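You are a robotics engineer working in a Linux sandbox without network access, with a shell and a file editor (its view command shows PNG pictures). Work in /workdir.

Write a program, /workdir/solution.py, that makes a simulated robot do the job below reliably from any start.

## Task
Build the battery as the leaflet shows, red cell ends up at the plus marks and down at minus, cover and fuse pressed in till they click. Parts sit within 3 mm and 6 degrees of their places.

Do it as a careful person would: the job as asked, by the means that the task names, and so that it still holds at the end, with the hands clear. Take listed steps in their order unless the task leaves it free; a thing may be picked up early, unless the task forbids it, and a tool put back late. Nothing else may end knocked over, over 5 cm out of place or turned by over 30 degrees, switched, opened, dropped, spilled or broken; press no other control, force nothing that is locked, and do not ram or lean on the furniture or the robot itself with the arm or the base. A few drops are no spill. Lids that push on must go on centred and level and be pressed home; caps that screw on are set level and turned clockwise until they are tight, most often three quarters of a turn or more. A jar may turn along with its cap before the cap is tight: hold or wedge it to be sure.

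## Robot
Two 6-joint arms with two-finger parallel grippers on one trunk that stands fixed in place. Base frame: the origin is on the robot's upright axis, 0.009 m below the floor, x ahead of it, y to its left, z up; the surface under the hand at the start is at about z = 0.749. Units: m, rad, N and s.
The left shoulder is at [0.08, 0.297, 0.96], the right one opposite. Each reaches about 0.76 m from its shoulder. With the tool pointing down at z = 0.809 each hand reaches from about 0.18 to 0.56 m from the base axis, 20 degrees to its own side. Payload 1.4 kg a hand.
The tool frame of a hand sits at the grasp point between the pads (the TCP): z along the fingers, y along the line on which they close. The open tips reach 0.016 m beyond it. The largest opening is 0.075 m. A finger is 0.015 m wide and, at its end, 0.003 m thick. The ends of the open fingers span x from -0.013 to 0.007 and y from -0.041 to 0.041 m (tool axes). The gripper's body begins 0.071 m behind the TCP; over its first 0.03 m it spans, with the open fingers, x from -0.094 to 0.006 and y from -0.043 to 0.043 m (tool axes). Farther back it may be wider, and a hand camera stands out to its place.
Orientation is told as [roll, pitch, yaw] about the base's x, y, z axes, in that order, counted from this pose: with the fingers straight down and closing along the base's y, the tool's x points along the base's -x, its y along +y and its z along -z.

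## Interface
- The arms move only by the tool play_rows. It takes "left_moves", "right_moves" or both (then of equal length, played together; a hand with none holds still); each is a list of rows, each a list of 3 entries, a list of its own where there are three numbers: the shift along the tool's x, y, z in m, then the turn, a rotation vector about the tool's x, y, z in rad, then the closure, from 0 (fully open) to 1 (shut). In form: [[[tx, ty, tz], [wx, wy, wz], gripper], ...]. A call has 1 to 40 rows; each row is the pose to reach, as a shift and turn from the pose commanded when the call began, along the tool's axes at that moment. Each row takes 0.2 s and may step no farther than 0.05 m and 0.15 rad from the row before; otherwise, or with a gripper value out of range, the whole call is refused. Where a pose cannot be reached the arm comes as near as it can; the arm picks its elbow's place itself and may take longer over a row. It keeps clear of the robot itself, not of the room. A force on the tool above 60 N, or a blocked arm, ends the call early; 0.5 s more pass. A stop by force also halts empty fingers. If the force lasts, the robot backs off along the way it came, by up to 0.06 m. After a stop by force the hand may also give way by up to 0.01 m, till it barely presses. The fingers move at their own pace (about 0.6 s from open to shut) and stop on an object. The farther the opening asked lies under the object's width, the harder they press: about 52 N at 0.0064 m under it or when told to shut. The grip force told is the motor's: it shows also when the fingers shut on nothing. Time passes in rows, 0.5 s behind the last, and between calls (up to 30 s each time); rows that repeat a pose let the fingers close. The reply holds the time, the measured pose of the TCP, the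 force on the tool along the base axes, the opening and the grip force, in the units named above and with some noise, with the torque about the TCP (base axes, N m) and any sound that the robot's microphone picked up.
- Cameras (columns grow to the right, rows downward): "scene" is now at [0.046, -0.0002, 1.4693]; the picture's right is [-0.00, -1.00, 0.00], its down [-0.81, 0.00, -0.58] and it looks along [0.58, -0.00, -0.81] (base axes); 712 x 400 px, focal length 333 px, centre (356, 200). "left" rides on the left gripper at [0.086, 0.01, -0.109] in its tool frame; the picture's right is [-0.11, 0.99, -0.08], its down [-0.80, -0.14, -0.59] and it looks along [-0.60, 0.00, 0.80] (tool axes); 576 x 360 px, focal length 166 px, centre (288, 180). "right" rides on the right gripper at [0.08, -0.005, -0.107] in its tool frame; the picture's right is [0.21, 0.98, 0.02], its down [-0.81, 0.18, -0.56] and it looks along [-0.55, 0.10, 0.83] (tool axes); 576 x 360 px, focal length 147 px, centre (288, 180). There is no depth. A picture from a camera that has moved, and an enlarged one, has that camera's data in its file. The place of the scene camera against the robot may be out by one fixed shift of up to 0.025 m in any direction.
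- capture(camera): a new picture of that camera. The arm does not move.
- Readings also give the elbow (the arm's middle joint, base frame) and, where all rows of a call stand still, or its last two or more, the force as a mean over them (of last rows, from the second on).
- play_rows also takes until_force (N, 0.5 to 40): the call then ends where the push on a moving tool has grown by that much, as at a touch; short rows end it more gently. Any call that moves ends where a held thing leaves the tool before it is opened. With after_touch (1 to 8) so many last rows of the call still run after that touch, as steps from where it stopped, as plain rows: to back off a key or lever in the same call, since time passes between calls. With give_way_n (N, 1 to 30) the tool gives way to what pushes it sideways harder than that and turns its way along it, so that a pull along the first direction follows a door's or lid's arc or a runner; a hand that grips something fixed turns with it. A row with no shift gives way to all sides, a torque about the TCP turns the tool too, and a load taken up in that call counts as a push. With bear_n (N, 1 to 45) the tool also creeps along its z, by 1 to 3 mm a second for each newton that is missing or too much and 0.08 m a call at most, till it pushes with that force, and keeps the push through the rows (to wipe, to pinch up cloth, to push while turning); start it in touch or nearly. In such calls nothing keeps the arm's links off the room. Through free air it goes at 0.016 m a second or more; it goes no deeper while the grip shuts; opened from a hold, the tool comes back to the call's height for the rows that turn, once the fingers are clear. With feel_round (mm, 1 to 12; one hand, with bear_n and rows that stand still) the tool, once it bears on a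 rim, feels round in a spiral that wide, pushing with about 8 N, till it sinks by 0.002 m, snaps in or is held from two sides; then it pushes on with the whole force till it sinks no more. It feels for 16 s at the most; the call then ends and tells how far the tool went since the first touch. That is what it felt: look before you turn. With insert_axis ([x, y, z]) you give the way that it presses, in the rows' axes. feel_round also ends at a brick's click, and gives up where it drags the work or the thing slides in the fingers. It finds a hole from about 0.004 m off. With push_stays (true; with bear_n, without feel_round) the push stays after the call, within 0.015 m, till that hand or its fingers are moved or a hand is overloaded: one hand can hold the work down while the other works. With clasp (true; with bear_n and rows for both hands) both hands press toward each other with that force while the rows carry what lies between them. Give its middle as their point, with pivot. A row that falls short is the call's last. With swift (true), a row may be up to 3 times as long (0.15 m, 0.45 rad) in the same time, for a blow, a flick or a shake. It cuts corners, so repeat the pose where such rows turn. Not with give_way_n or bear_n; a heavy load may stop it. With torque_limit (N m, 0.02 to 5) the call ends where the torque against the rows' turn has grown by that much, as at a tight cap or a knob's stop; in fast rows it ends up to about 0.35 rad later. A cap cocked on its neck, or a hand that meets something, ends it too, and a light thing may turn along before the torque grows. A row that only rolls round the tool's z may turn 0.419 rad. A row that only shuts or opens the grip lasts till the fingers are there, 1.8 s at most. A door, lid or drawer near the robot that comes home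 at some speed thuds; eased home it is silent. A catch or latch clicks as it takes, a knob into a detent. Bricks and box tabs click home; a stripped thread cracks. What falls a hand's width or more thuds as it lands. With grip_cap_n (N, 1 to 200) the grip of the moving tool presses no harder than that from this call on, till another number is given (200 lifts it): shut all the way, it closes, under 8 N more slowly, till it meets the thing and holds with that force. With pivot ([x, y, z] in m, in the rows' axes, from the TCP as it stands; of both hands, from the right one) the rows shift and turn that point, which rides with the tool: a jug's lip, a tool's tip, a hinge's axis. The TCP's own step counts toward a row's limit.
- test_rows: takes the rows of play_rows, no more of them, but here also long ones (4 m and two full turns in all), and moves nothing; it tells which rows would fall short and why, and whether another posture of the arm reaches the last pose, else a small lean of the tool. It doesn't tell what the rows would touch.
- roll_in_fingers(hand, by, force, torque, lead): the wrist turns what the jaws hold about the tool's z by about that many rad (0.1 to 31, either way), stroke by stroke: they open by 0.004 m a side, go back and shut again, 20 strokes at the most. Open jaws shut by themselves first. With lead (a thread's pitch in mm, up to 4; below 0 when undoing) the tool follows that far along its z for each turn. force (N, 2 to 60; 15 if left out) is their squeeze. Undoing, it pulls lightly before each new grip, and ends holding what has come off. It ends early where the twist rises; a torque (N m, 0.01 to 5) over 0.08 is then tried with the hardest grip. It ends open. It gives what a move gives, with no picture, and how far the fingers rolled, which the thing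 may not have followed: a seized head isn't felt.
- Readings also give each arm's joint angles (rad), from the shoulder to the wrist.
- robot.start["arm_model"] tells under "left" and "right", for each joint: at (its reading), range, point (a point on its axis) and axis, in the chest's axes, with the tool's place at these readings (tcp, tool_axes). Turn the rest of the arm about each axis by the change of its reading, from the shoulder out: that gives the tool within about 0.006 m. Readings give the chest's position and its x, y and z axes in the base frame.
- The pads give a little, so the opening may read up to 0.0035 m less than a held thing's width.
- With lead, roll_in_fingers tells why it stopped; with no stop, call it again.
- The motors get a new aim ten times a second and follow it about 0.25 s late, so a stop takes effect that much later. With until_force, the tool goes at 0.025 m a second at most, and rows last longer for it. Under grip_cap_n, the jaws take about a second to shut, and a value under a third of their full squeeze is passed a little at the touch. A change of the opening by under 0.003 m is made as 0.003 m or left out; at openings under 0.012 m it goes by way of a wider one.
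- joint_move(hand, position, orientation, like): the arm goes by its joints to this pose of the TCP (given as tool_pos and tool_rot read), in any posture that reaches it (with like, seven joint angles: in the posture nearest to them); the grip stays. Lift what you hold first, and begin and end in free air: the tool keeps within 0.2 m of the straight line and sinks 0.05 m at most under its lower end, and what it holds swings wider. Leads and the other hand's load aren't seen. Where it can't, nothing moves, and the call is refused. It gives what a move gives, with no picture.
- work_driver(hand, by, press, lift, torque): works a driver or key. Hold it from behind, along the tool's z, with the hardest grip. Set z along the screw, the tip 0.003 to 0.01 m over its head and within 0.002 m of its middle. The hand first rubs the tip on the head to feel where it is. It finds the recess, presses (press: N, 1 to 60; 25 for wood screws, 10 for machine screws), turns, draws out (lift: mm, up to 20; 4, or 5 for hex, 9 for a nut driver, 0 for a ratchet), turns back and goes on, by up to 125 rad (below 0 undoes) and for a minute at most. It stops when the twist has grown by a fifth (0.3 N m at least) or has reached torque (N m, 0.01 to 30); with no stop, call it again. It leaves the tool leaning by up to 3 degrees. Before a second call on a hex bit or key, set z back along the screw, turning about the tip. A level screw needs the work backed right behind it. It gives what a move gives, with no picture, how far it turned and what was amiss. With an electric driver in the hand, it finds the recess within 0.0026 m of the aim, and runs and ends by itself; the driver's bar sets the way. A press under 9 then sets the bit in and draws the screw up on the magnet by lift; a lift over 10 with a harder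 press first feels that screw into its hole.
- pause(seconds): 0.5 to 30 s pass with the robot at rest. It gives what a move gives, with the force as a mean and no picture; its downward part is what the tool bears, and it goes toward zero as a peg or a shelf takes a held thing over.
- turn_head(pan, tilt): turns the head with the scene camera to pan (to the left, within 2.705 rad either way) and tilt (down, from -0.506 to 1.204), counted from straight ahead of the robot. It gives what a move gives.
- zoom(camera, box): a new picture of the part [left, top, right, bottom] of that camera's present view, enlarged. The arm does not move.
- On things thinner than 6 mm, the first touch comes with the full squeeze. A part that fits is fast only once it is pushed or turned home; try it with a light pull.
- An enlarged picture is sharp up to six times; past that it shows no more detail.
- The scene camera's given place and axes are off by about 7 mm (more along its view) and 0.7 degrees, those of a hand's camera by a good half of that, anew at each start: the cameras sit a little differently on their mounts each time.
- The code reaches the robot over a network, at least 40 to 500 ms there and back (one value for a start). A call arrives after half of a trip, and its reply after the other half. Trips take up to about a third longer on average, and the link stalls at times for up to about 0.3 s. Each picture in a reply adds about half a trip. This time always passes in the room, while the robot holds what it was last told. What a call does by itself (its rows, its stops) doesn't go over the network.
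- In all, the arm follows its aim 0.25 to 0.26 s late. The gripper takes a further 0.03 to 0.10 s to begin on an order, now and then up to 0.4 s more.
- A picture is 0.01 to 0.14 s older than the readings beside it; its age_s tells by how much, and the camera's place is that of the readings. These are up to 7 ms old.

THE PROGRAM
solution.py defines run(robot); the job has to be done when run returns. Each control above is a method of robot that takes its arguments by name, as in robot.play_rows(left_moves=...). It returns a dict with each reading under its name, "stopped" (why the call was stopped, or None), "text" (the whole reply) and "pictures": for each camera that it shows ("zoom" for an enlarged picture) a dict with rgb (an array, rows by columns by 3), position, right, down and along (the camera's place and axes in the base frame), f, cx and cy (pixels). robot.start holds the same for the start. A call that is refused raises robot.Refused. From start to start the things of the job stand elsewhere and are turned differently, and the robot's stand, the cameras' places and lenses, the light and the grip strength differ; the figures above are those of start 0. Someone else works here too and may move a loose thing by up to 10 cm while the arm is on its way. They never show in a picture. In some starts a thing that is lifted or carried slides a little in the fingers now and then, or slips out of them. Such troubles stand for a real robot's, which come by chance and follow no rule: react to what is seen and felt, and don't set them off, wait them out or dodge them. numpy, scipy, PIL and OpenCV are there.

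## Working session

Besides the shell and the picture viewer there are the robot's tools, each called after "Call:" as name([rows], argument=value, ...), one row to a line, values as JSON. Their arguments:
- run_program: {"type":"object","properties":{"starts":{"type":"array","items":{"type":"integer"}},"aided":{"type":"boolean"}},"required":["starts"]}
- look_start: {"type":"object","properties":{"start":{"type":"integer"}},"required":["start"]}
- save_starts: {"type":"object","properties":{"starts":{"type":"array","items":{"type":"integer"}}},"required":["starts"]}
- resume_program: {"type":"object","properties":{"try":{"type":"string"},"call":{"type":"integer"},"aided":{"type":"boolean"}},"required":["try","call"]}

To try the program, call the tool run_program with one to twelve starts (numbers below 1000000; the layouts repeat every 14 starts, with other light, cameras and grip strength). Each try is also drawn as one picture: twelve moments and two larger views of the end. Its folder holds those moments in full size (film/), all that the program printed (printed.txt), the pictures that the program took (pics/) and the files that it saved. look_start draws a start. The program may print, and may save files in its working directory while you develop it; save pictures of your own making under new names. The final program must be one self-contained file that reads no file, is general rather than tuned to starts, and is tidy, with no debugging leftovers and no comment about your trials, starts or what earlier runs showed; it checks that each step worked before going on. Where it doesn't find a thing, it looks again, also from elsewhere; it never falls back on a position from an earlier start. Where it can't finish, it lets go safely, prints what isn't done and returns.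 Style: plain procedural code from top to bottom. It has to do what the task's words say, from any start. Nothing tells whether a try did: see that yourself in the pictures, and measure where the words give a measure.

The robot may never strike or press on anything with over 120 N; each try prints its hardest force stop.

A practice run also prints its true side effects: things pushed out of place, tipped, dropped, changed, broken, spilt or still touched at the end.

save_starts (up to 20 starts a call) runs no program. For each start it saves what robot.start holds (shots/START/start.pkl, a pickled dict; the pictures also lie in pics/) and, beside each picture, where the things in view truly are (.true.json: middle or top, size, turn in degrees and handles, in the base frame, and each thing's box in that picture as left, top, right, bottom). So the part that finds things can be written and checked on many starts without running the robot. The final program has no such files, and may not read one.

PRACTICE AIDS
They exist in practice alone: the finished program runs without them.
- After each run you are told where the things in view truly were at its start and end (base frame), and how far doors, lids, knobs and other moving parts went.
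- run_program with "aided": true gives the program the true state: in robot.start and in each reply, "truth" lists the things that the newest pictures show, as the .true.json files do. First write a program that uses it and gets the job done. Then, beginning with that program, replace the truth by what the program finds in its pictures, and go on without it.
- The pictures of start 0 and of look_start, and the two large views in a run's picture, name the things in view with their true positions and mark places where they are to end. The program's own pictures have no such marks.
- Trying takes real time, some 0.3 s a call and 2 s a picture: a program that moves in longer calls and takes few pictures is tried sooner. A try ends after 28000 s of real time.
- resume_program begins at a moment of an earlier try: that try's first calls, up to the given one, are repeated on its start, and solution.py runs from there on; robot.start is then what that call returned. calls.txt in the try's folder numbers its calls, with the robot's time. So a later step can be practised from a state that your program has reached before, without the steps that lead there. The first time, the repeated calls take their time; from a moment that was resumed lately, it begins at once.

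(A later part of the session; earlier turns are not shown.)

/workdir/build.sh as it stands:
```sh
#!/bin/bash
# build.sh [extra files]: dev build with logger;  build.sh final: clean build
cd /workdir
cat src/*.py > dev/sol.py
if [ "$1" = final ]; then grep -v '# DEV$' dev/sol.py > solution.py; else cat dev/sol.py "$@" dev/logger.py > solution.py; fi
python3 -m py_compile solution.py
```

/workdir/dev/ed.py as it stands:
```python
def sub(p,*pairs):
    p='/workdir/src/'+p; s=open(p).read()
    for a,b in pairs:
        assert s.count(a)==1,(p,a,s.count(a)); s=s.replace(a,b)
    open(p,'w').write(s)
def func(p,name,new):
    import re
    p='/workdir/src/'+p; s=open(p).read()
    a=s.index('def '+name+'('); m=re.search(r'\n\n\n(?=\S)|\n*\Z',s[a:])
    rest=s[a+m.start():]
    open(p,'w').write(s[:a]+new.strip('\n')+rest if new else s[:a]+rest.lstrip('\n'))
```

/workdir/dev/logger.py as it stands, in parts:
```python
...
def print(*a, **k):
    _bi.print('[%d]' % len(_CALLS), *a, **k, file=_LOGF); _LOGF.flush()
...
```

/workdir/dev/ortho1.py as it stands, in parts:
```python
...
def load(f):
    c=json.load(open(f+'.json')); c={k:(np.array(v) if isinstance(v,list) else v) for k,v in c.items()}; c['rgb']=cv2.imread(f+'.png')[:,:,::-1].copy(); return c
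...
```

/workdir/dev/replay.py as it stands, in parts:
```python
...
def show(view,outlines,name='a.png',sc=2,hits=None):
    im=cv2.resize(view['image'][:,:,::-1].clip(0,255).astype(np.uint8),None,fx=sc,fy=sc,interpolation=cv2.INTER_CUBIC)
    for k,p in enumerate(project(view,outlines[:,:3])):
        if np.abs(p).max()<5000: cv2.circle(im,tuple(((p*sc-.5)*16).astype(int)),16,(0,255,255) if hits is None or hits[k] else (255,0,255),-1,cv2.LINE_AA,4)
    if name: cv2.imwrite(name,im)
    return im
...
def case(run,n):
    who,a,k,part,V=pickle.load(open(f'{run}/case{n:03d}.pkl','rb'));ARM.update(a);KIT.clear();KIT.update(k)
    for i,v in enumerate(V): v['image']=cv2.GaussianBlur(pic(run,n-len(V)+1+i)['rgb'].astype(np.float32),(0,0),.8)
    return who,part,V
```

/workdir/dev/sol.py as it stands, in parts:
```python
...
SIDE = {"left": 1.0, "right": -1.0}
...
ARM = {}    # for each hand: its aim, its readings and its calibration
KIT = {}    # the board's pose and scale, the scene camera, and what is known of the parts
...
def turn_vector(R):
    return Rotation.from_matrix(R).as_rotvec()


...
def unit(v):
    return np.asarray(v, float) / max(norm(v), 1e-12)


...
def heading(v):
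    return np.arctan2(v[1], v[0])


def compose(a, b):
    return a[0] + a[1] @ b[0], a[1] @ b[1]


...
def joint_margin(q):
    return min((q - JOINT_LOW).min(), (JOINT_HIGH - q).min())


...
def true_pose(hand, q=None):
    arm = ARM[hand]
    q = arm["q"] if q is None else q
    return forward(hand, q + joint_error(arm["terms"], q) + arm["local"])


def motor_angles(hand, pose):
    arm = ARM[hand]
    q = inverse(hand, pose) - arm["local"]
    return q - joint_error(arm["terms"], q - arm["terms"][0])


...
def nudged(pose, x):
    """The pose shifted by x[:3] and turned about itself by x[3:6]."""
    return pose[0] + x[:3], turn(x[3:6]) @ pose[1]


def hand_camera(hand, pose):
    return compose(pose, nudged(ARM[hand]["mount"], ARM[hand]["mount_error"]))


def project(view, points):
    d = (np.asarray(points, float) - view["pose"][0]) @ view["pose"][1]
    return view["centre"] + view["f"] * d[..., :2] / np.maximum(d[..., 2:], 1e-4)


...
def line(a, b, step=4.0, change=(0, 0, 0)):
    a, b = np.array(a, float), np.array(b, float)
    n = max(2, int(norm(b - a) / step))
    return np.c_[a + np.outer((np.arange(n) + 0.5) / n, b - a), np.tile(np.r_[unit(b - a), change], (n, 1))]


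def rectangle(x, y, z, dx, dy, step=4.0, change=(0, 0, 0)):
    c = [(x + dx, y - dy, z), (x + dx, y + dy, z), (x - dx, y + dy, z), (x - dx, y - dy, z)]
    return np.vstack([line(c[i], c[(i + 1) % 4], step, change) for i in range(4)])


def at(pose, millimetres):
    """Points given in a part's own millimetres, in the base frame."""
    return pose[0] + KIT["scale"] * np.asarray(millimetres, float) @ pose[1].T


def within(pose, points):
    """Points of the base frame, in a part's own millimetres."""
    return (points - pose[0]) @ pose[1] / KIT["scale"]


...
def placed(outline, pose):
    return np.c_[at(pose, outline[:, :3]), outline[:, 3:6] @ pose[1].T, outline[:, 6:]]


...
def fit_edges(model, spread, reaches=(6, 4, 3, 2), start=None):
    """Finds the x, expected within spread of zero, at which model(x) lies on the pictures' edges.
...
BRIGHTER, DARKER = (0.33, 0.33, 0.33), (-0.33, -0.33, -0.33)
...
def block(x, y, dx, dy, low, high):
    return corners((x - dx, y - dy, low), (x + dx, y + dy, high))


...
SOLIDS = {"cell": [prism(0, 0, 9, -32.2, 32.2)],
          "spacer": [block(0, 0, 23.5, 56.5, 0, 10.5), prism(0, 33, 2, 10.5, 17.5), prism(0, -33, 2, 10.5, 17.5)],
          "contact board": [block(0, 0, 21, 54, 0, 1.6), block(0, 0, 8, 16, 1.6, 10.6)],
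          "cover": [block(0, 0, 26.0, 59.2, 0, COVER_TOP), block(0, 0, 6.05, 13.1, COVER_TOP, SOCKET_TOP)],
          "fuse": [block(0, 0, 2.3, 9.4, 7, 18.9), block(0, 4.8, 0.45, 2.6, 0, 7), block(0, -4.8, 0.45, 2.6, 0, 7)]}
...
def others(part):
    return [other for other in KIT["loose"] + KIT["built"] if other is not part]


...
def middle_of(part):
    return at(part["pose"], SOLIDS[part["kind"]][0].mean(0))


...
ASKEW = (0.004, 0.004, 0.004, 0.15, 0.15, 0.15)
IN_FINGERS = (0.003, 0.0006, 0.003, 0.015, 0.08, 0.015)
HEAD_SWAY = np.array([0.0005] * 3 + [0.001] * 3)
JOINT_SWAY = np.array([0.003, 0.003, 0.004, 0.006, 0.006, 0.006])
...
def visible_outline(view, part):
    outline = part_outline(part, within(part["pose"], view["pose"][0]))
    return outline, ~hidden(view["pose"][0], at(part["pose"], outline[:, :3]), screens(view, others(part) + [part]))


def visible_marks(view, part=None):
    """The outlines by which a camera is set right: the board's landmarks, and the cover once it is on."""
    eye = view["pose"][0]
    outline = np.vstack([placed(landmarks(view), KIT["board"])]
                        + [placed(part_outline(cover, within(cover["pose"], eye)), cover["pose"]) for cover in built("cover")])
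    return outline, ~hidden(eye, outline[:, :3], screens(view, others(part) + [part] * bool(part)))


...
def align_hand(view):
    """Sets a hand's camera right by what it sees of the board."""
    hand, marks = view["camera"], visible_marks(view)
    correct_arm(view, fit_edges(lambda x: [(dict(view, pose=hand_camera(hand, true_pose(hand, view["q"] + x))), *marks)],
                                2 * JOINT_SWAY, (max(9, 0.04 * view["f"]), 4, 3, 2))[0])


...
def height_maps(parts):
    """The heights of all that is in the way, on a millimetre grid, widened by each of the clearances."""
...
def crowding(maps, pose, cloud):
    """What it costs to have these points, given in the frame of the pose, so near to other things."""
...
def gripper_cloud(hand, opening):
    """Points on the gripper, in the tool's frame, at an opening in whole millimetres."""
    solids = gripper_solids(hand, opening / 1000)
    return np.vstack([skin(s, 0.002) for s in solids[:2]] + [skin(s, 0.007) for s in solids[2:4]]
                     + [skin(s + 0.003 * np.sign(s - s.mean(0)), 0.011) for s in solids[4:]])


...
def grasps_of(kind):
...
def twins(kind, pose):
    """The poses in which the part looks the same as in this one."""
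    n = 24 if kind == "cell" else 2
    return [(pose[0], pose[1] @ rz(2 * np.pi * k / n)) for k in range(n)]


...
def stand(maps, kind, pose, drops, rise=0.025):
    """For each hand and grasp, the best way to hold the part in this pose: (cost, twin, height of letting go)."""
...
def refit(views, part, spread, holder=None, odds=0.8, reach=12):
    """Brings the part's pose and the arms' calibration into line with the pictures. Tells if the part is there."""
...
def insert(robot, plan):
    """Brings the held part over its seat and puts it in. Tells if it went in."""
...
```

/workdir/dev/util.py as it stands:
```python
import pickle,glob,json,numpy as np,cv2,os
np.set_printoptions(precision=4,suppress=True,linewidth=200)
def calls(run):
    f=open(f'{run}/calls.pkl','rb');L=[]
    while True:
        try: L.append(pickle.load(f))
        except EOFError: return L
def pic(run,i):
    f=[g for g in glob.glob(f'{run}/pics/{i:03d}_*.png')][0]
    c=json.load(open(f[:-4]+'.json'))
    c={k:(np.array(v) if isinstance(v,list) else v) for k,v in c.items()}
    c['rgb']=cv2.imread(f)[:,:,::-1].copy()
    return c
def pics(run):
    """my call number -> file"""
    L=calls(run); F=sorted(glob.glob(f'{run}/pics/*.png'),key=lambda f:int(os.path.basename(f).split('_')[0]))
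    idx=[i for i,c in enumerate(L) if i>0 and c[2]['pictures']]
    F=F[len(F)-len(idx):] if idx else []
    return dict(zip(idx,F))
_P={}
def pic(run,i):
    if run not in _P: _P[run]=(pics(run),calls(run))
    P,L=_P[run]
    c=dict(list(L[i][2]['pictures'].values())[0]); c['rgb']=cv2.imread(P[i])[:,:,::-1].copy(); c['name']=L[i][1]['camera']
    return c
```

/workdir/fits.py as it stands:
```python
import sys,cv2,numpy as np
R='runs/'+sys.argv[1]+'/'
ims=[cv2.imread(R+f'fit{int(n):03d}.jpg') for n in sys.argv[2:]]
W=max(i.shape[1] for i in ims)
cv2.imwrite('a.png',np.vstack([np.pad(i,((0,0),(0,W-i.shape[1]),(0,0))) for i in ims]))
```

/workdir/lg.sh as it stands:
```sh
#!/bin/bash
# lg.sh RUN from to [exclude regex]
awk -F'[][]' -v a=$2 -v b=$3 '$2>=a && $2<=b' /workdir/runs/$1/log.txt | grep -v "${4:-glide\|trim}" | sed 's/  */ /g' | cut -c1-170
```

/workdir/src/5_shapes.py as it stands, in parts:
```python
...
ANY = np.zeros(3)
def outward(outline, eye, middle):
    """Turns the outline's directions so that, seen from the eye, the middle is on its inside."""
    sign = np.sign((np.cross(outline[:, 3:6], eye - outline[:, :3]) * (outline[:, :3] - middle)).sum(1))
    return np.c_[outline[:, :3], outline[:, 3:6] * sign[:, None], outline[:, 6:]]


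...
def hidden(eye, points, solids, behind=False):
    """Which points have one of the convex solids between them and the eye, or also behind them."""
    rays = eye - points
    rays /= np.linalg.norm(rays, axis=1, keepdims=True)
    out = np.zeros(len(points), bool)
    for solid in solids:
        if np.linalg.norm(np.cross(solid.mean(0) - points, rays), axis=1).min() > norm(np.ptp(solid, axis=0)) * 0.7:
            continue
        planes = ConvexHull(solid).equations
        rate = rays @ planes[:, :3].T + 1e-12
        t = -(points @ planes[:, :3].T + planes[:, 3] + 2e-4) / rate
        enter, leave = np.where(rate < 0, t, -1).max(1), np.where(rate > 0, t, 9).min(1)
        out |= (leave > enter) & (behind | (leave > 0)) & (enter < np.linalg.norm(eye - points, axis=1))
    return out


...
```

```bash
cd /workdir && ./build.sh && cat > dev/t1.py <<'E'
import sys; sys.path.insert(0,'dev')
from replay import *
a,k=pickle.load(open('runs/027_start2/state532.pkl','rb'));ARM.update(a);KIT.update(k)
p=KIT['loose'][0]; print(p['kind'],p['pose'][0],p['pose'][1][:,2],KIT['board'][0],np.degrees(heading(KIT['board'][1][:,0])),within(KIT['board'],middle_of(p)))
maps=height_maps(others(p))
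T=stand(maps,'fuse',p['pose'],[(0,0)]); print({k:round(v[0],1) for k,v in T.items()})
for hand in SIDE:
  for k,hold in enumerate(grasps_of('fuse')):
    for tw in twins('fuse',p['pose']):
        tool=compose(tw,hold['pose'])
        if abs(tool[1][2,1])<.3 and tool[1][2,2]<-.45 and k<16 and hand=='right':
            q=motor_angles(hand,tool); print(hand,k,tool[1][:,2].round(2),tool[1][:,0].round(2),round(joint_margin(q),2),q.round(2),crowding(maps,tool,gripper_cloud(hand,hold['opening'])),crowding(maps,tool,gripper_cloud(hand,24)))
E
python3 dev/t1.py; python3 - <<'E'
import sys; sys.path.insert(0,'/workdir/dev')
from util import *
cv2.imwrite('/workdir/a.png',cv2.resize(pic('/workdir/runs/027_start2',535)['rgb'][:,:,::-1],None,fx=1.6,fy=1.6))
E
```

```text
fuse [ 0.2776 -0.245   0.7439] [-0.9849 -0.1732  0.0038] [ 0.4049 -0.0386  0.7427] -2.4003862389801376 [-127.0009 -206.9867    1.1643]
{}
right 0 [ 0.55  0.11 -0.83] [0.82 0.14 0.56] -1.06 [ 0.41  1.48  3.28 -2.26  0.12 -3.04] inf inf
right 1 [ 0.49  0.1  -0.87] [0.86 0.14 0.5 ] -1.07 [ 0.39  0.87  3.26 -1.56  0.1  -3.05] inf inf
right 2 [ 0.25  0.06 -0.97] [0.95 0.16 0.26] -1.12 [ 0.33  0.07  3.02 -0.27  0.04 -3.1 ] inf inf
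right 3 [-0.01  0.01 -1.  ] [ 0.98  0.17 -0.  ] -1.15 [ 0.3   0.11  2.77  0.21  0.01 -3.13] inf inf
right 4 [-0.26 -0.03 -0.96] [ 0.95  0.17 -0.26] -1.17 [ 0.28  0.27  2.51  0.57 -0.   -3.15] inf inf
right 5 [-0.5  -0.08 -0.86] [ 0.85  0.16 -0.5 ] -1.19 [ 0.27  0.5   2.22  0.9  -0.01 -3.17] inf inf
right 6 [-0.64 -0.1  -0.76] [ 0.75  0.14 -0.65] -1.2 [ 0.27  0.66  2.02  1.11 -0.02 -3.18] inf inf
right 7 [-0.74 -0.12 -0.67] [ 0.65  0.12 -0.75] -1.21 [ 0.26  0.8   1.86  1.28 -0.02 -3.19] inf inf
right 8 [ 0.73  0.14 -0.67] [-0.66 -0.11 -0.74] -0.36 [ 0.35  0.68  3.26 -1.69  0.12  0.03] inf inf
right 9 [ 0.63  0.12 -0.77] [-0.76 -0.13 -0.64] -0.23 [ 0.33  0.12  3.13 -0.87  0.09  0.02] inf inf
right 10 [ 0.49  0.1  -0.87] [-0.86 -0.14 -0.5 ] -0.04 [ 0.31  0.04  2.94 -0.43  0.06  0.01] inf inf
right 11 [ 0.25  0.06 -0.97] [-0.95 -0.16 -0.26] 0.24 [ 0.28  0.16  2.66 -0.01  0.03 -0.  ] inf inf
right 12 [-0.01  0.01 -1.  ] [-0.98 -0.17  0.  ] 0.5 [ 0.27  0.36  2.4   0.32  0.01 -0.01] inf inf
right 13 [-0.26 -0.03 -0.96] [-0.95 -0.17  0.26] 0.76 [ 0.27  0.57  2.14  0.64  0.   -0.03] inf inf
right 14 [-0.5  -0.08 -0.86] [-0.85 -0.16  0.5 ] 0.53 [ 0.26  0.82  1.85  0.95 -0.01 -0.04] inf inf
right 15 [-0.56 -0.09 -0.83] [-0.81 -0.15  0.56] 0.45 [ 0.26  0.89  1.77  1.03 -0.01 -0.04] inf inf
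```

View /workdir/a.png

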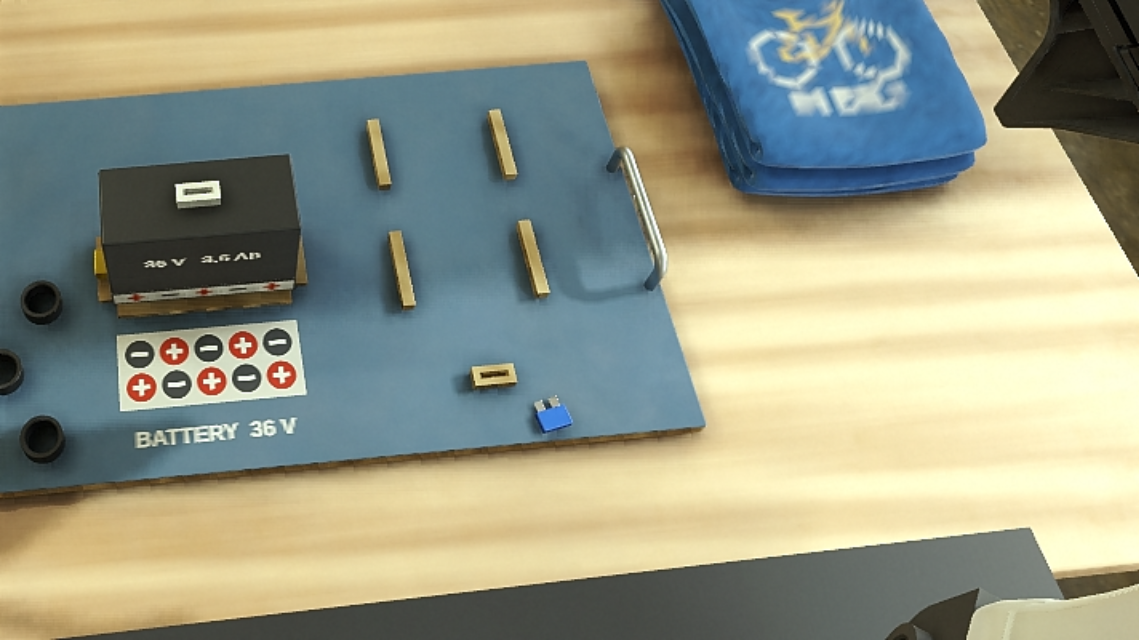

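```bash
cd /workdir && cat dev/t_cal9.py | head -70; timeout 300 python3 dev/t_cal9.py 2>&1 | tail -30
```

```text
from replay import *
from multiprocessing import Pool
D=pickle.load(open('dev/sights7.pkl','rb'))
np.set_printoptions(suppress=True,linewidth=200)
def one(a):
    R,out,A,h=a; ARM.update(A); arm=A[h]; S=[]; txt=f'{R[-2:]} {h[0]}'
    for s in out[h]+[dict(s,way=np.zeros(6)) for s in arm['sightings']]:
        if all(norm(s['q']-t['q'])>0.15 for t in S): S.append(s)
    W=[]
    for s in S:
        J=jacobian(h,s['q'],arm['mount'][0])*JOINT_SCATTER
        W.append(np.linalg.inv(np.linalg.cholesky(2*s['cover']+J@J.T)))
    U=USUAL_TERMS.copy(); U[1,4]=0.011
    TS=TERM_SPREAD.copy(); TS[1,4]=0.004
    for name,rows in (('base',{}),('tilt',{2:[0,0,0,.01,.01,0]}),('shift',{2:[.004]*3+[0]*3}),('gain',{1:[.015]*6}),('lash',{0:[0,.005,0,.01,.01,0]}),('sin',{3:[.01]*6,4:[.01]*6})):
        extra=np.zeros((5,6))
        for k,v in rows.items(): extra[k]=v
        spread=np.r_[TS.ravel(),extra.ravel(),MOUNT_SPREAD,.002,.002,.002]; free=spread>0
        def full(y):
            x=np.zeros(len(spread)); x[free]=y*spread[free]; return x
        def mis(y):
            x=full(y); T=x[:42].reshape(7,6); m=nudged(arm['mount'],x[42:48]); o=[]; B=turn(T[4,3:])
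            for s,w in zip(S,W):
                q=s['q']+joint_error(U+T[:2],s['q'])+T[2]*np.tanh(weight_torques(s['q'])/0.03)-0.002*s['way']+T[3]*(s['q']-[0,.5,1.5,1,0,0])+T[5]*np.sin(s['q'])+T[6]*np.cos(s['q'])
                a=compose(forward(h,q),m); b=s['pose']; a=shoulder(h)+T[4,:3]+B@(a[0]-shoulder(h)),B@a[1]
                o.append(w@np.r_[a[0]-b[0]-x[48:51],turn_vector(a[1]@b[1].T)])
            o+=[(project({'pose':m,'f':1,'centre':0},e)-s)/0.002 for e,s in arm['tips']]
            return np.concatenate(o+[y])
        r=least_squares(mis,np.zeros(free.sum()),loss='soft_l1',f_scale=3); T=(full(r.x)*1000).round()[:42].reshape(7,6).astype(int)
        txt+=f" | {name} {r.cost:.0f} "+''.join(str(T[2+k][extra[k]>0]) for k in rows if name!='sin')
    return txt+f' n={len(S)}'
with Pool(2) as p: print('\n'.join(p.map(one,[(*d,h) for d in D for h in SIDE])))
t1 l | base 37  | tilt 28 [  4 -10] | shift 36 [ 2  1 -1] | gain 35 [-1  3 -3 -3  9  0] | lash 36 [0 1 1] | sin 34  n=11
t1 r | base 79  | tilt 68 [-3 -9] | shift 79 [ 1 -1 -1] | gain 75 [0 7 3 5 1 2] | lash 79 [1 0 1] | sin 73  n=21
t2 l | base 45  | tilt 43 [-2 -6] | shift 45 [-1  0  0] | gain 41 [-2  3  0  6  5  0] | lash 43 [0 6 1] | sin 40  n=19
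t2 r | base 92  | tilt 62 [ -5 -17] | shift 91 [ 0 -3 -2] | gain 81 [-3  4 -9 -1 16 -2] | lash 90 [ 0 13 -1] | sin 80  n=15
t4 l | base 105  | tilt 100 [ 5 -3] | shift 94 [ 6  5 -6] | gain 97 [ 1  2 -2 11 -4  1] | lash 102 [2 6 6] | sin 92  n=24
t4 r | base 55  | tilt 35 [ -2 -16] | shift 55 [2 0 1] | gain 50 [ 0  9  3  0 13 -1] | lash 54 [0 3 2] | sin 48  n=13
t6 l | base 141  | tilt 102 [ -1 -18] | shift 141 [1 0 0] | gain 130 [-5 10  5  2  3 -1] | lash 133 [1 2 5] | sin 127  n=29
t6 r | base 47  | tilt 45 [-1 -4] | shift 47 [0 0 0] | gain 45 [-2  4  3  5 -4  0] | lash 46 [1 3 2] | sin 45  n=14
```

```bash
cd /workdir
./lg.sh 027_start2 474 532 "glide\|trim\|STATE\|press [0-9]\|slid" ; python3 fits.py 027_start2 532; python3 - <<'E'
import cv2
a=cv2.imread('/workdir/a.png'); cv2.imwrite('/workdir/a.png',a)
E
```

```text
[474] fit contact board s218/231 s115/180 l117/214 l206/254 r194/223 r135/193 moved [0.3 0.7 0.4] [-0.1 1.9 0.1] [-2. 0. -2. 3. -1. -2.]
[474] SEATED contact board [0.3 0.7 0.3] 1.9
[477] PLAN cover left 3.5 True 0 3 0.054 [107. 169. -2.] [ 0. 0. 18.]
[480] fit cover s122/137 s21/21 l174/207 l17/29 moved [-0.2 -0.2 0.5] [-0. -0.3 0.2] [ 2. 0. -2. 4. 2. -5.]
[486] at grasp [-0.7 1.2 -0.8]
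[487] gripped 0.0547 0.0544 [-0.8 1.1 -0.9]
[492] fit cover s61/88 s90/155 r135/151 r143/205 l112/153 l81/106 moved [-0.6 0.8 1.8] [-0.7 0. 0.7] grip change [ 0.5 -0.1 -2.2] [-6. 3. 8. -1. -7. -3.]
[496] fit cover s71/87 s89/154 r205/240 r147/205 l165/199 l118/142 moved [-0. -0.2 -0.2] [ 0.4 -0.1 -0. ] grip change [-0.5 0. 0.3] [-7. -0. 11. -3. -7. -7.]
[503] entering [ 0.9 -1.4 5.7]
[504] lowered 0 [ 2.6 0.3 -0.2] 0
[504] let go True 0.0547
[511] fit cover s205/238 s132/132 l195/268 l223/223 r187/268 r189/189 moved [-2.4 0.5 1.8] [-0.1 -1.7 -0. ] [-5. 1. 0. 2. -4. -7.]
[511] SEATED cover [-2.3 0.5 1.7] 1.7
[514] fit cover s162/205 s49/52 r187/231 r56/56 moved [ 1.3 0.6 -2.4] [-0.2 -0.1 0.1] [-4. 1. 4. 1. 1. 2.]
[523] TEXT heard: snap
[525] pressed 35 1 -1.0
[532] fit cover s208/238 s132/132 l204/268 l223/223 r185/268 r196/196 moved [-1.7 0.3 0.5] [-0. -1.1 0.1] [-3. 2. 3. -3. -4. -4.]
[532] SEATED cover [-1.7 0.3 0.5] 1.1
```

View /workdir/a.png

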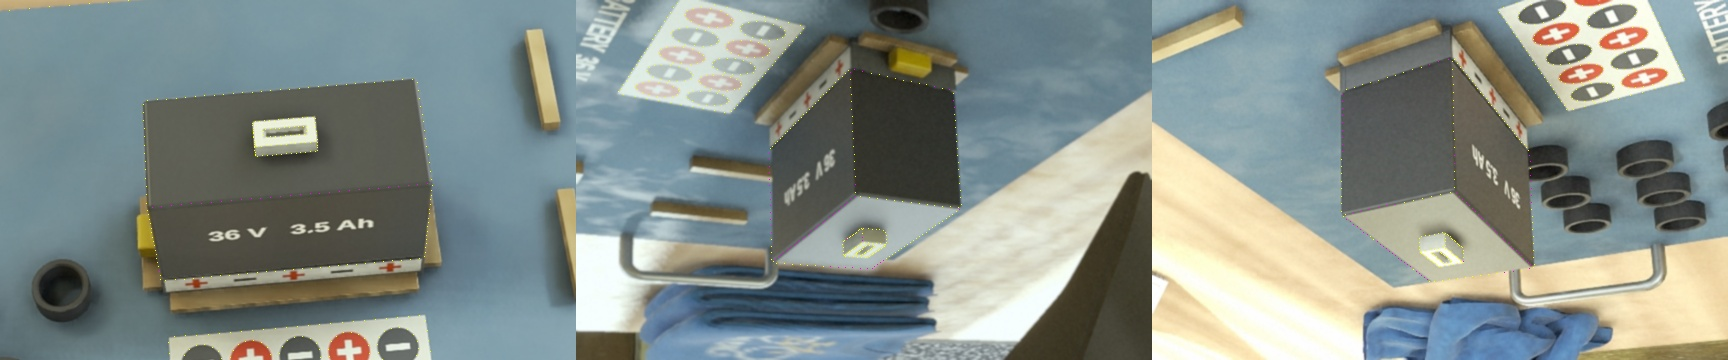

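```bash
cd /workdir && cat > dev/t2.py <<'E'
import sys; sys.path.insert(0,'dev')
from replay import *
import glob
out=[]
for run,n in [('runs/027_start2',x) for x in (480,492,496,511,514,532)]+[('runs/027_start4',x) for x in (604,612,623,657)]:
    who,part,V=case(run,n)
    SOLIDS['cover']=[block(0,0,26.6,59.6,0,69.5),block(0,0,6.05,13.1,69.5,77.5)]; sol.SOCKET_TOP=77.5
    holder=V[-1]['camera'] if who=='measure_held' else None
    if holder: part['pose']=compose(true_pose(holder),part['grip'])
    sol.dev_fit=lambda *a:None
    refit(V,part,IN_FINGERS if holder else ASKEW,holder)
    pieces=[]
    for k,v in enumerate(V): pieces+=[(k,True,*visible_outline(v,part)),(k,False,*visible_marks(v,part))]
    def model(x):
        pose=nudged(part['pose'],x); M=[]
        for k,own,o,seen in pieces:
            y=x[12+6*k:18+6*k]; v=V[k]
            v=dict(v,pose=nudged(v['pose'],y) if v['camera']=='scene' else hand_camera(v['camera'],true_pose(v['camera'],v['q']+y)))
            if own:
                o=o.copy(); body=(np.abs(o[:,0])>20)|(np.abs(o[:,1])>20); slot=~body&(np.abs(o[:,0])<3)&(np.abs(o[:,1])<10)
                o[body,:3]*=1+x[6:9]/[26.6,59.6,69.5]
                o[~body&~slot,:2]*=1+x[9:11]/[6.05,13.1]
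                o[~body,2]+=x[8]+(o[~body,2]-69.5)/8*(x[11]-x[8])
                o=placed(o,pose)
            M.append((v,o,seen))
        return M
    sp=np.r_[ASKEW,[1.5]*6,np.concatenate([HEAD_SWAY if v['camera']=='scene' else JOINT_SWAY for v in V])]
    x,C,shown,hits=fit_edges(model,sp,(4,3,3,2,2))
    p=nudged(part['pose'],x)
    print(n,who,(x[6:12]+[26.6,59.6,69.5,6.05,13.1,77.5]).round(2),np.sqrt(np.diag(C))[6:12].round(2),within(KIT['board'],p[0]).round(1),np.degrees(turn_vector(KIT['board'][1].T@p[1])).round(1),hits.sum(),shown.sum())
    if n==532:
        M=model(x); k=0; ims=[]
        for (v,o,s),pc in zip(M,pieces):
            if pc[1]: ims.append(show(v,o[s],None,2,hits[k:k+len(o)][s])[60:700,250:1050])
            k+=len(o)
        cv2.imwrite('a.png',np.hstack(ims[:2]))
E
python3 dev/t2.py
```

```text
480 take [26.56 59.41 69.36  6.29 13.44 77.67] [0.11 0.11 1.03 0.06 0.13 1.03] [107.5 168.7  -1.9] [  0.4  -0.  172. ] 310 349
492 measure_held [25.89 59.2  68.92  6.11 12.5  77.05] [0.07 0.08 0.19 0.07 0.24 0.28] [-4.6  3.2 95.8] [  -0.9    0.2 -179.7] 589 837
496 measure_held [25.93 59.19 69.06  6.17 13.02 77.15] [0.05 0.07 0.2  0.05 0.12 0.21] [ 0.4  1.4 74.6] [  -0.6    0.4 -179.8] 790 1019
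511 height_over_seat [25.54 59.12 71.07  6.23 13.08 78.7 ] [0.05 0.07 0.15 0.06 0.09 0.17] [-1.8  0.3 17.9] [  -2.     0.1 -180. ] 1211 1308
514 press_home [26.73 59.25 68.6   6.13 13.11 78.52] [0.09 0.11 1.03 0.08 0.1  1.03] [ 1.4  0.5 15.3] [  -0.2   -0.1 -180. ] 436 479
532 height_over_seat [25.53 59.12 70.05  6.22 13.1  77.69] [0.05 0.07 0.16 0.06 0.09 0.17] [-1.8  0.3 17.9] [  -1.9    0.  -180. ] 1220 1315
604 take [26.4  59.24 69.    5.71 13.68 76.6 ] [1.23 0.2  0.17 1.27 0.96 0.27] [ 86.4 210.2  25. ] [ 63.1  73.1 -63.6] 197 222
612 measure_held [25.86 59.14 68.34  6.49 13.1  76.76] [0.09 0.12 0.12 0.7  1.5  0.43] [-135.2    1.7   40.1] [ 47.5  79.1 -46.8] 434 582
623 take [24.83 59.48 69.31  5.98 13.09 77.37] [0.32 0.08 0.11 0.52 0.14 0.13] [-137.8   -1.6   27. ] [ 46.6  80.3 -47. ] 502 695
657 measure_held [26.37 60.14 70.81  5.38 13.1  76.14] [0.21 0.1  0.26 1.34 1.5  0.32] [-139.6   -1.    38.8] [ 46.   78.5 -47.6] 396 1044
```

View /workdir/a.png

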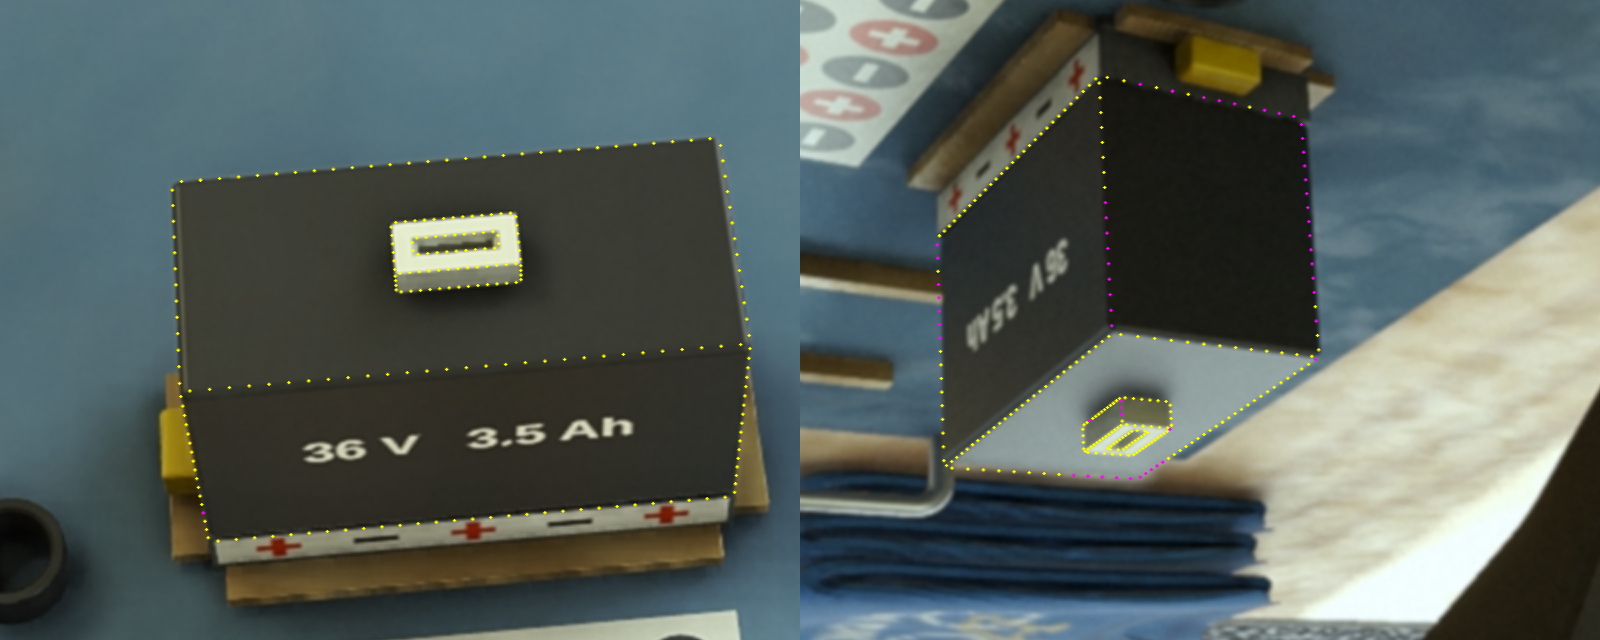

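```bash
cd /workdir && python3 - <<'E'
import sys; sys.path.insert(0,'dev')
from ed import *
func('5_shapes.py','block_outline','''
def block_outline(solid, eye, step, change, creases=False, bevel=0.0):
    ends, lines = (solid.min(0) + bevel, solid.max(0) - bevel), []
    facing = eye < ends[0], eye > ends[1]
    for axis, i, j in itertools.product(range(3), (0, 1), (0, 1)):
        a, b = (axis + 1) % 3, (axis + 2) % 3
        points, out = np.array(ends), np.zeros(3)
        points[:, a], points[:, b], out[a], out[b] = ends[i][a], ends[j][b], 2 * i - 1, 2 * j - 1
        across = np.cross(np.eye(3)[axis], eye - points[0])
        if facing[i][a] != facing[j][b]:
            lines.append(line(*(points + bevel * unit(across * (across @ out))), step, change))
        elif creases and facing[i][a]:
            lines.append(line(*(points + bevel * unit(out)), creases * step))
    return outward(np.vstack(lines), eye, solid.mean(0))
''')
E
./build.sh; cat > dev/t2.py <<'E'
import sys; sys.path.insert(0,'dev')
from replay import *
sol.dev_fit=lambda *a:None
po=sol.part_outline
C=[('runs/027_start2',x) for x in (480,496,511,514,532)]+[('runs/027_start4',x) for x in (604,612,623)]
for dims,bev,cre in (((26.5,59.5,69.5,77.5),1.2,0),((26.5,59.5,69.5,77.5),1.2,3),((26.5,59.5,69.5,77.5),0.8,3),((26.5,59.5,69.5,77.5),1.6,3)):
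  SOLIDS['cover']=[block(0,0,dims[0],dims[1],0,dims[2]),block(0,0,6.2,13.1,dims[2],dims[3])]
  def P(part,eye):
    if part['kind']!='cover': return po(part,eye)
    s=SOLIDS['cover']
    o=np.vstack([block_outline(s[0],eye,4,ANY,cre,bev),block_outline(s[1],eye,2,ANY,True),rectangle(0,0,dims[3],2.0,9.0,2,BRIGHTER)])
    return o[(np.abs(within(KIT['board'],at(part['pose'],o[:,:3]))-(0,0,18))>(30,63,4)).any(1)]
  sol.part_outline=P
  print(dims,bev,cre)
  for run,n in C:
    who,part,V=case(run,n)
    holder=V[-1]['camera'] if who=='measure_held' else None
    if holder: part['pose']=compose(true_pose(holder),part['grip'])
    for _ in range(2): refit(V,part,IN_FINGERS if holder else ASKEW,holder)
    p=part['pose']; m,shown,hits=KIT['last_fit']
    print(' ',n,who[:6],within(KIT['board'],p[0]).round(1),np.degrees(p[1][2][np.argsort(np.abs(p[1][2]))[:2]]).round(1),hits.sum(),shown.sum())
E
python3 dev/t2.py
```

```text
(26.5, 59.5, 69.5, 77.5) 1.2 0
  480 take [104.7 168.8   0.4] [1.1 2.6] 172 217
  496 measur [ 0.5  1.4 74.5] [-0.3 -0.6] 659 820
  511 height [ 0.  -0.  19.3] [-0.1  0.2] 905 913
  514 press_ [ 0.5  0.1 17.4] [0.2 0.3] 288 295
  532 height [ 0.1 -0.1 18.1] [-0.2  0.2] 896 907
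  604 take [ 83.4 209.9  30.4] [-0.8 10.5] 114 131
  612 measur [-135.2    2.7   39.6] [0.8 1.3] 256 358
  623 take [-137.7   -1.5   26.9] [-0.2  0.6] 355 490
(26.5, 59.5, 69.5, 77.5) 1.2 3
  480 take [104.7 168.8   0.4] [1.1 2.6] 172 217
  496 measur [ 0.5  1.4 74.5] [-0.3 -0.6] 659 820
  511 height [ 0.  -0.  19.3] [-0.1  0.2] 905 913
  514 press_ [ 0.5  0.1 17.4] [0.2 0.3] 288 295
  532 height [ 0.1 -0.1 18.1] [-0.2  0.2] 896 907
  604 take [ 83.4 209.9  30.4] [-0.8 10.5] 114 131
  612 measur [-135.2    2.7   39.6] [0.8 1.3] 256 358
  623 take [-137.7   -1.5   26.9] [-0.2  0.6] 355 490
(26.5, 59.5, 69.5, 77.5) 0.8 3
  480 take [106.8 169.3  -1.6] [0.1 0.3] 240 272
  496 measur [ 0.5  1.7 74.6] [ 0.1 -0.6] 709 919
  511 height [-0.3  0.  19.3] [0.1 0.2] 931 964
  514 press_ [ 1.2  0.7 15.6] [-0.1  0.6] 323 337
  532 height [ 0.1 -0.1 18. ] [-0.2  0.3] 936 961
  604 take [ 87.5 211.2  21.8] [-0.1 -0.8] 121 145
  612 measur [-135.1    3.    39.2] [0.5 1.9] 296 385
  623 take [-137.8   -1.5   26. ] [0.6 1. ] 420 568
(26.5, 59.5, 69.5, 77.5) 1.6 3
  480 take [105.4 168.8  -0.4] [0.5 1.4] 152 173
  496 measur [ 0.1  1.3 74.5] [ 0.1 -0.4] 606 765
  511 height [-0.1 -0.  19.3] [-0.1  0.2] 904 913
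  514 press_ [ 0.6  0.1 17.2] [0.2 0.3] 277 283
  532 height [-0.  -0.1 18.1] [-0.1  0.2] 903 918
  604 take [ 85.8 210.7  26.5] [-0.9 10.3] 100 116
  612 measur [-135.3    2.6   39.8] [0.9 1.1] 259 356
  623 take [-137.7   -1.6   27.1] [-0.2  0.4] 349 475
```

```bash
cd /workdir && python3 - <<'E'
import sys; sys.path.insert(0,'dev')
from ed import *
sub('5_shapes.py',('''        planes = ConvexHull(solid).equations
''','''        hull = ConvexHull(solid)
        planes, bevel = hull.equations, max(2e-4, 0.008 * np.cbrt(hull.volume))
'''),('planes[:, 3] + 2e-4)','planes[:, 3] + bevel)'))
E
./build.sh; sed -i 's/^for dims,bev,cre in .*/for dims,bev,cre in (((26.5,59.5,69.5,77.5),1.0,0),((26.5,59.5,69.5,77.5),1.0,2),((26.5,59.5,69.5,77.5),1.0,1),((26.5,59.5,69.5,77.5),1.5,2)):/' dev/t2.py; python3 dev/t2.py
```

```text
(26.5, 59.5, 69.5, 77.5) 1.0 0
  480 take [107.1 168.9  -2.4] [0.4 0.4] 293 323
  496 measur [ 0.5  1.6 74.5] [ 0.1 -0.5] 735 954
  511 height [-0.8 -0.  19.2] [0.2 0.5] 978 1047
  514 press_ [ 0.3  0.6 15.8] [-0.1  1.1] 392 419
  532 height [-1.2 -0.1 18. ] [0.2 0.8] 976 1049
  604 take [ 84.7 210.9  24.6] [-0.3 -0.4] 180 213
  612 measur [-135.2    2.5   40.8] [0.7 1. ] 373 508
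  623 take [-137.7   -1.5   25.7] [0.3 1.1] 441 605
(26.5, 59.5, 69.5, 77.5) 1.0 2
  480 take [106.7 168.9  -1.8] [0.1 0.5] 306 355
  496 measur [ 0.5  1.5 74.5] [ 0.1 -0.4] 758 987
  511 height [-0.9 -0.1 19.2] [0.2 0.5] 1017 1117
  514 press_ [ 0.3  0.6 15.8] [-0.1  1.1] 412 447
  532 height [-1.2 -0.1 18. ] [0.3 0.8] 1017 1119
  604 take [ 84.6 210.8  24.8] [-0.2 -0.4] 192 232
  612 measur [-135.4    2.5   40.8] [0.5 1.5] 388 544
  623 take [-137.8   -1.5   25.6] [0.6 1.1] 471 648
(26.5, 59.5, 69.5, 77.5) 1.0 1
  480 take [106.4 168.7  -1.1] [-0.1  0.5] 328 386
  496 measur [ 0.6  1.5 74.5] [ 0.1 -0.3] 786 1024
  511 height [-0.9 -0.1 19.3] [0.3 0.5] 1067 1191
  514 press_ [ 0.4  0.6 15.9] [-0.1  1. ] 432 478
  532 height [-1.2 -0.2 18.1] [0.3 0.7] 1055 1190
  604 take [ 84.6 210.8  24.7] [-0.2 -0.4] 201 250
  612 measur [-135.3    2.6   40.7] [0.7 1.6] 406 584
  623 take [-137.9   -1.4   25.8] [0.6 1. ] 510 692
(26.5, 59.5, 69.5, 77.5) 1.5 2
  480 take [106.4 168.9  -1.6] [0.3 0.6] 311 354
  496 measur [ 0.4  1.6 74.3] [ 0.  -0.5] 770 986
  511 height [-0.6  0.2 19.3] [0.  0.3] 1041 1119
  514 press_ [ 0.3  0.5 16.7] [-0.   0.8] 415 446
  532 height [-0.8  0.2 18. ] [-0.   0.5] 1030 1120
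  604 take [ 84.6 210.7  25.1] [-0.3 -0.5] 223 267
  612 measur [-135.4    2.5   40.3] [0.9 1.3] 437 584
  623 take [-137.9   -1.5   26. ] [0.6 1.1] 474 647
```

```bash
cd /workdir && cat > dev/t3.py <<'E'
import sys; sys.path.insert(0,'dev')
from replay import *
sol.dev_fit=lambda *a:None
who,part,V=case('runs/027_start2',532)
SOLIDS['cover']=[block(0,0,26.5,59.5,0,69.5),block(0,0,6.2,13.1,69.5,77.5)]
part['pose']=at(KIT['board'],(0,0,18)),KIT['board'][1]
ims=[]
for v in V[1:]:
    align_hand(v); align_hand(v)
    o=placed(block_outline(SOLIDS['cover'][0],within(part['pose'],v['pose'][0]),8,ANY,1,0.0),part['pose'])
    px=project(v,o[:,:3]); im=show(dict(v,image=255*(v['image']/255)**.6),o,None,3)
    a=(px.min(0)*3-40).astype(int).clip(0); ims.append(im[a[1]:a[1]+760,a[0]:a[0]+680])
cv2.imwrite('a.png',np.hstack(ims))
E
python3 dev/t3.py
```

```text
(no output)
```

View /workdir/a.png

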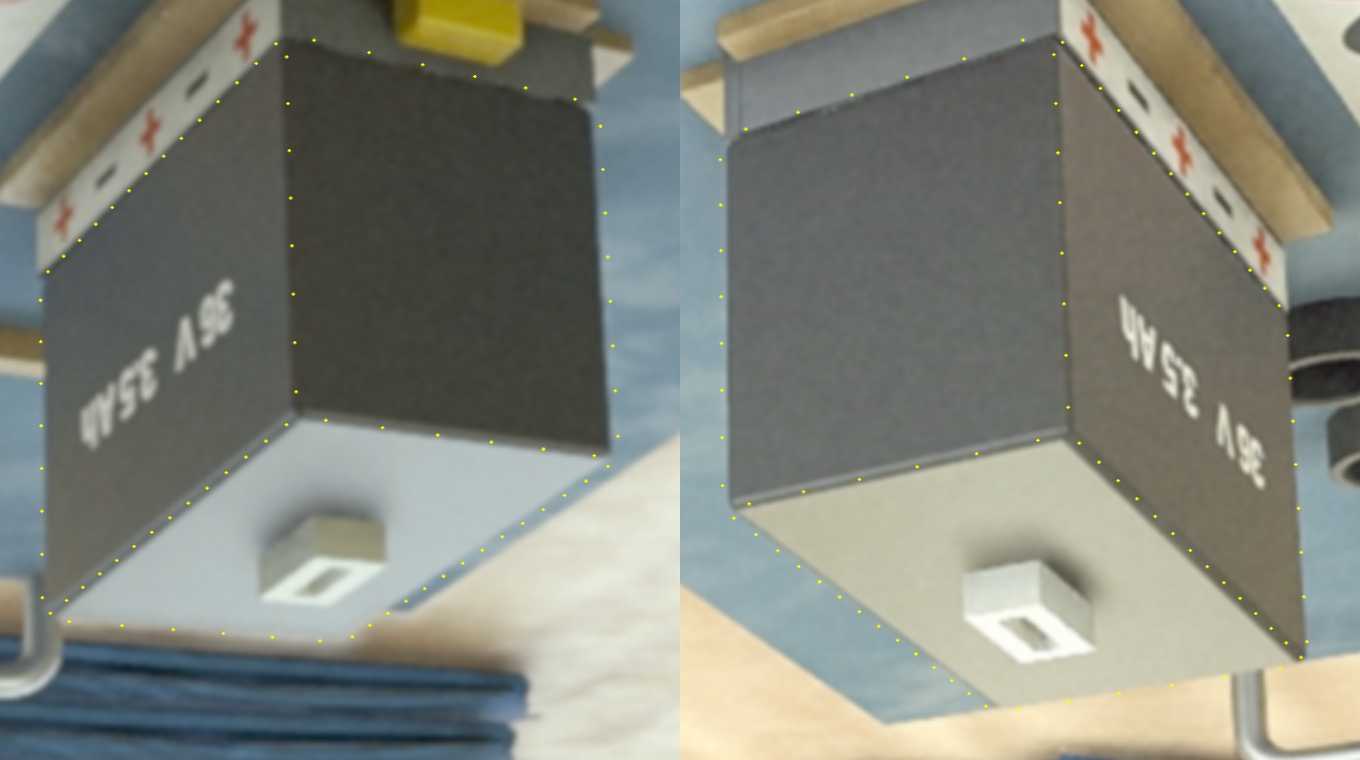

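```bash
cd /workdir && for r in 2 4; do grep -h "PLAN\|entering\|lowered\|SEATED" runs/027_start$r/log.txt | sed 's/  */ /g; s/^\[[0-9]*\] //' | awk '/PLAN/{printf "\n%s %s %s %s d%s g%s",$2,$3,$4,$5,$6,$7;next}{printf " | %s",$0}' | sed 's/entering/E/g; s/lowered/L/g; s/SEATED [a-z]*/S/' | head -15 | cut -c1-250; done; grep -h "found cover" runs/027_start*/log.txt | sed 's/  */ /g' | head -12
```

```text
cell right 2.2 True d0 g14 | E [1. 0.2 4.2] | L 0 [ 0.8 -0.2 0.3] 0 | S [-0.2 -0.3 -0.1] 0.3
cell right 2.4 True d0 g14 | E [ 0.8 -1.2 3.2] | L 0 [ 0. -0.4 0.2] 0 | S [ 0.1 -0.3 0.1] 0.2
cell right 2.6 True d0 g34 | E [ 1.8 -0.6 4.3] | L 0 [ 0.8 0.3 -0.5] 0 | S [-0.3 -0.3 0.2] 0.1
cell left 2.7 True d0 g34 | E [ 1.1 -0.1 0.6] | L 0 [ 1. 0.9 -0.4] 0 | S [0.2 0.4 0.1] 0.3
cell right 2.9 True d0 g34 | E [ 1.4 -0.2 4. ] | L 0 [ 1.4 -0.7 -0.1] 0 | S [-0.4 -0.3 -0.1] 0.1
cell left 3.5 True d0.013 g4 | E [1.4 0.3 1.5] | L 0 [ -0.3 0.7 -15.4] 0.013 | S [-0.1 -0. 0.3] 0.2
cell left 3.5 True d0.013 g4 | E [1. 0. 2.1] | L 0 [ -0.3 0.1 -11.2] 0.013 | S [-0.1 0.2 0.2] 0.4
cell right 4.2 True d0.006 g16 | E [ 2. -0.3 0.6] | L 0 [ 1.2 -1.8 -7.9] 0.006 | S [-0.3 0. 0.2] 0.2
cell left 3.5 True d0.013 g24 | E [ 0.6 -0.6 1.6] | L 0 [ 0.4 0.2 -12.1] 0.013 | S [-0.4 0.3 0.6] 0.1
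cell left 3.6 True d0.013 g24 | E [ 1.8 -0.1 3.3] | L 0 [ 1.3 0.2 -12.6] 0.013 | S [-0.7 0.2 0.3] 0.3
spacer right 3.1 True d0 g2 | E [1.9 1.6 5.5] | L 0 [-0.3 0.2 -1.1] 0 | S [-0.2 -0.1 0.4] 0.1
contact board right 3.0 dTrue g0 | E [ 0.3 -0.4 1.2] | L 0 [-0.6 -1.2 -1.1] 0 | S board [0.3 0.7 0.3] 1.9
cover left 3.5 True d0 g3 | E [ 0.9 -1.4 5.7] | L 0 [ 2.6 0.3 -0.2] 0 | S [-2.3 0.5 1.7] 1.7 | SEATED cover [-1.7 0.3 0.5] 1.1

fuse right 4.2 False d0 g25
cell left 2.2 True d0 g14 | E [1.1 0.8 2.4] | L 0 [1. 0.3 0.1] 0 | S [0. 0.7 0.2] 0.1
cell left 2.3 True d0 g14 | E [0.7 0.4 0.7] | L 0 [ 3.3 0.5 -1.6] 0 | S [0.1 0.6 0.2] 0.2
cell left 2.7 True d0 g34 | E [ 2.1 -0.7 -0. ] | L 0 [ 1.3 -0.7 -2. ] 0 | S [-0. 0.6 0.1] 0.1
cell left 2.7 True d0 g34 | E [ 1.3 -0.4 1.7] | L 0 [ 1.1 -0.7 -0.1] 0 | S [0.2 0.8 0.3] 0.6
cell left 2.6 True d0 g34
cell right 2.8 True d0 g34 | E [ 1.1 -0.4 0.4] | L 0 [ 0.1 -0.6 -0.6] 0 | S [0.3 0. 0.2] 0.2
cell left 3.4 True d0.013 g3 | E [-0.5 1.2 -0.2] | L 0 [ 0.5 0.3 -14.8] 0.013 | S [0.1 0.6 0.4] 0.4
cell left 3.4 True d0.013 g4 | E [2. 0.5 1.4] | L 0 [ -0.6 -1.2 -15.7] 0.013 | S [0.1 0.5 0.4] 0.4
cell left 3.5 True d0.013 g4
cell right 3.5 True d0.013 g4 | E [0.9 0.3 2.3] | L 0 [ 0.5 -1.1 -13.6] 0.013 | S [0. 0.2 0.4] 0.6
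cell left 3.4 True d0.013 g23 | E [-0.4 1.3 -0.3] | L 0 [ -0.6 1.5 -24.7] 0.013 | L 3 [ -0.2 1.9 -23.8] 0.013 | L 6 [ 1.3 1.8 -21.7] 0.013 | E [ 0.4 -0.3 3.8] | L 0 [ 0. -0.2 -16.7] 0.013 | L 3 [ 0.2 -0.1 -15. ] 0.013 | S [0.2 0.7 0.5] 0.5
cell left 3.6 True d0.013 g24 | E [2.1 0.6 6. ] | L 0 [ -0.2 0.4 -16.2] 0.013 | L 3 [ 1.1 0.4 -14.6] 0.013 | S [-0.1 -0.1 0.6] 0.8
spacer right 3.1 True d0 g2 | E [0.2 0.8 2.7] | L 0 [-0.1 -0.2 -2.3] 0 | S [-0.7 -0.1 0.6] 0.1
[45] found cover [ 69. 133. 26.] [1. 0.07 0.01] 317 17
[45] found cover [104. 169. 34.] [-0. 0. 1.] 494 37
[70] found cover [ 89. 176. 26.] [ 0.22 -0.97 -0. ] 367 51
[724] found cover [ 90. -160. 26.] [-1. -0.05 -0. ] 184 71
[747] found cover [ 89. -158. 26.] [-1. -0.03 -0.01] 186 69
[770] found cover [ 90. -169. 25.] [-1. -0.04 -0.01] 195 60
[793] found cover [ 19. -159. 26.] [1. 0.02 0.01] 100 55
[816] found cover [ 79. -161. 59.] [-0.03 1. -0. ] 194 70
[839] found cover [ 89. -158. 26.] [-1. -0.04 -0.01] 190 64
[862] found cover [ 91. -171. 25.] [-1. -0.03 -0.01] 186 68
[45] found cover [ 69. 211. 26.] [-0.88 -0.47 -0.01] 427 46
```

```bash
cd /workdir && grep -n "not where\|lost\|not gripped\|TEXT\|found cover" runs/027_start[1246]/log.txt | sed 's/  */ /g; s/runs.027_//; s/.log.txt:[0-9]*//' | awk -F'[][]' '($1~/start4/ && $2<620) || ($1~/start2/) || $2<200' | cut -c1-150 | head -40
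```

```text
start1:[45] found cover [ 69. 133. 26.] [1. 0.07 0.01] 317 17
start1:[124] TEXT stopped in row 8 (right hand): the held thing left the tool; the commanded pose is now the measured one
start1:[125] The cell was not gripped.
start2:[45] found cover [104. 169. 34.] [-0. 0. 1.] 494 37
start2:[523] TEXT heard: snap
start4:[70] found cover [ 89. 176. 26.] [ 0.22 -0.97 -0. ] 367 51
start6:[45] found cover [ 69. 211. 26.] [-0.88 -0.47 -0.01] 427 46
```

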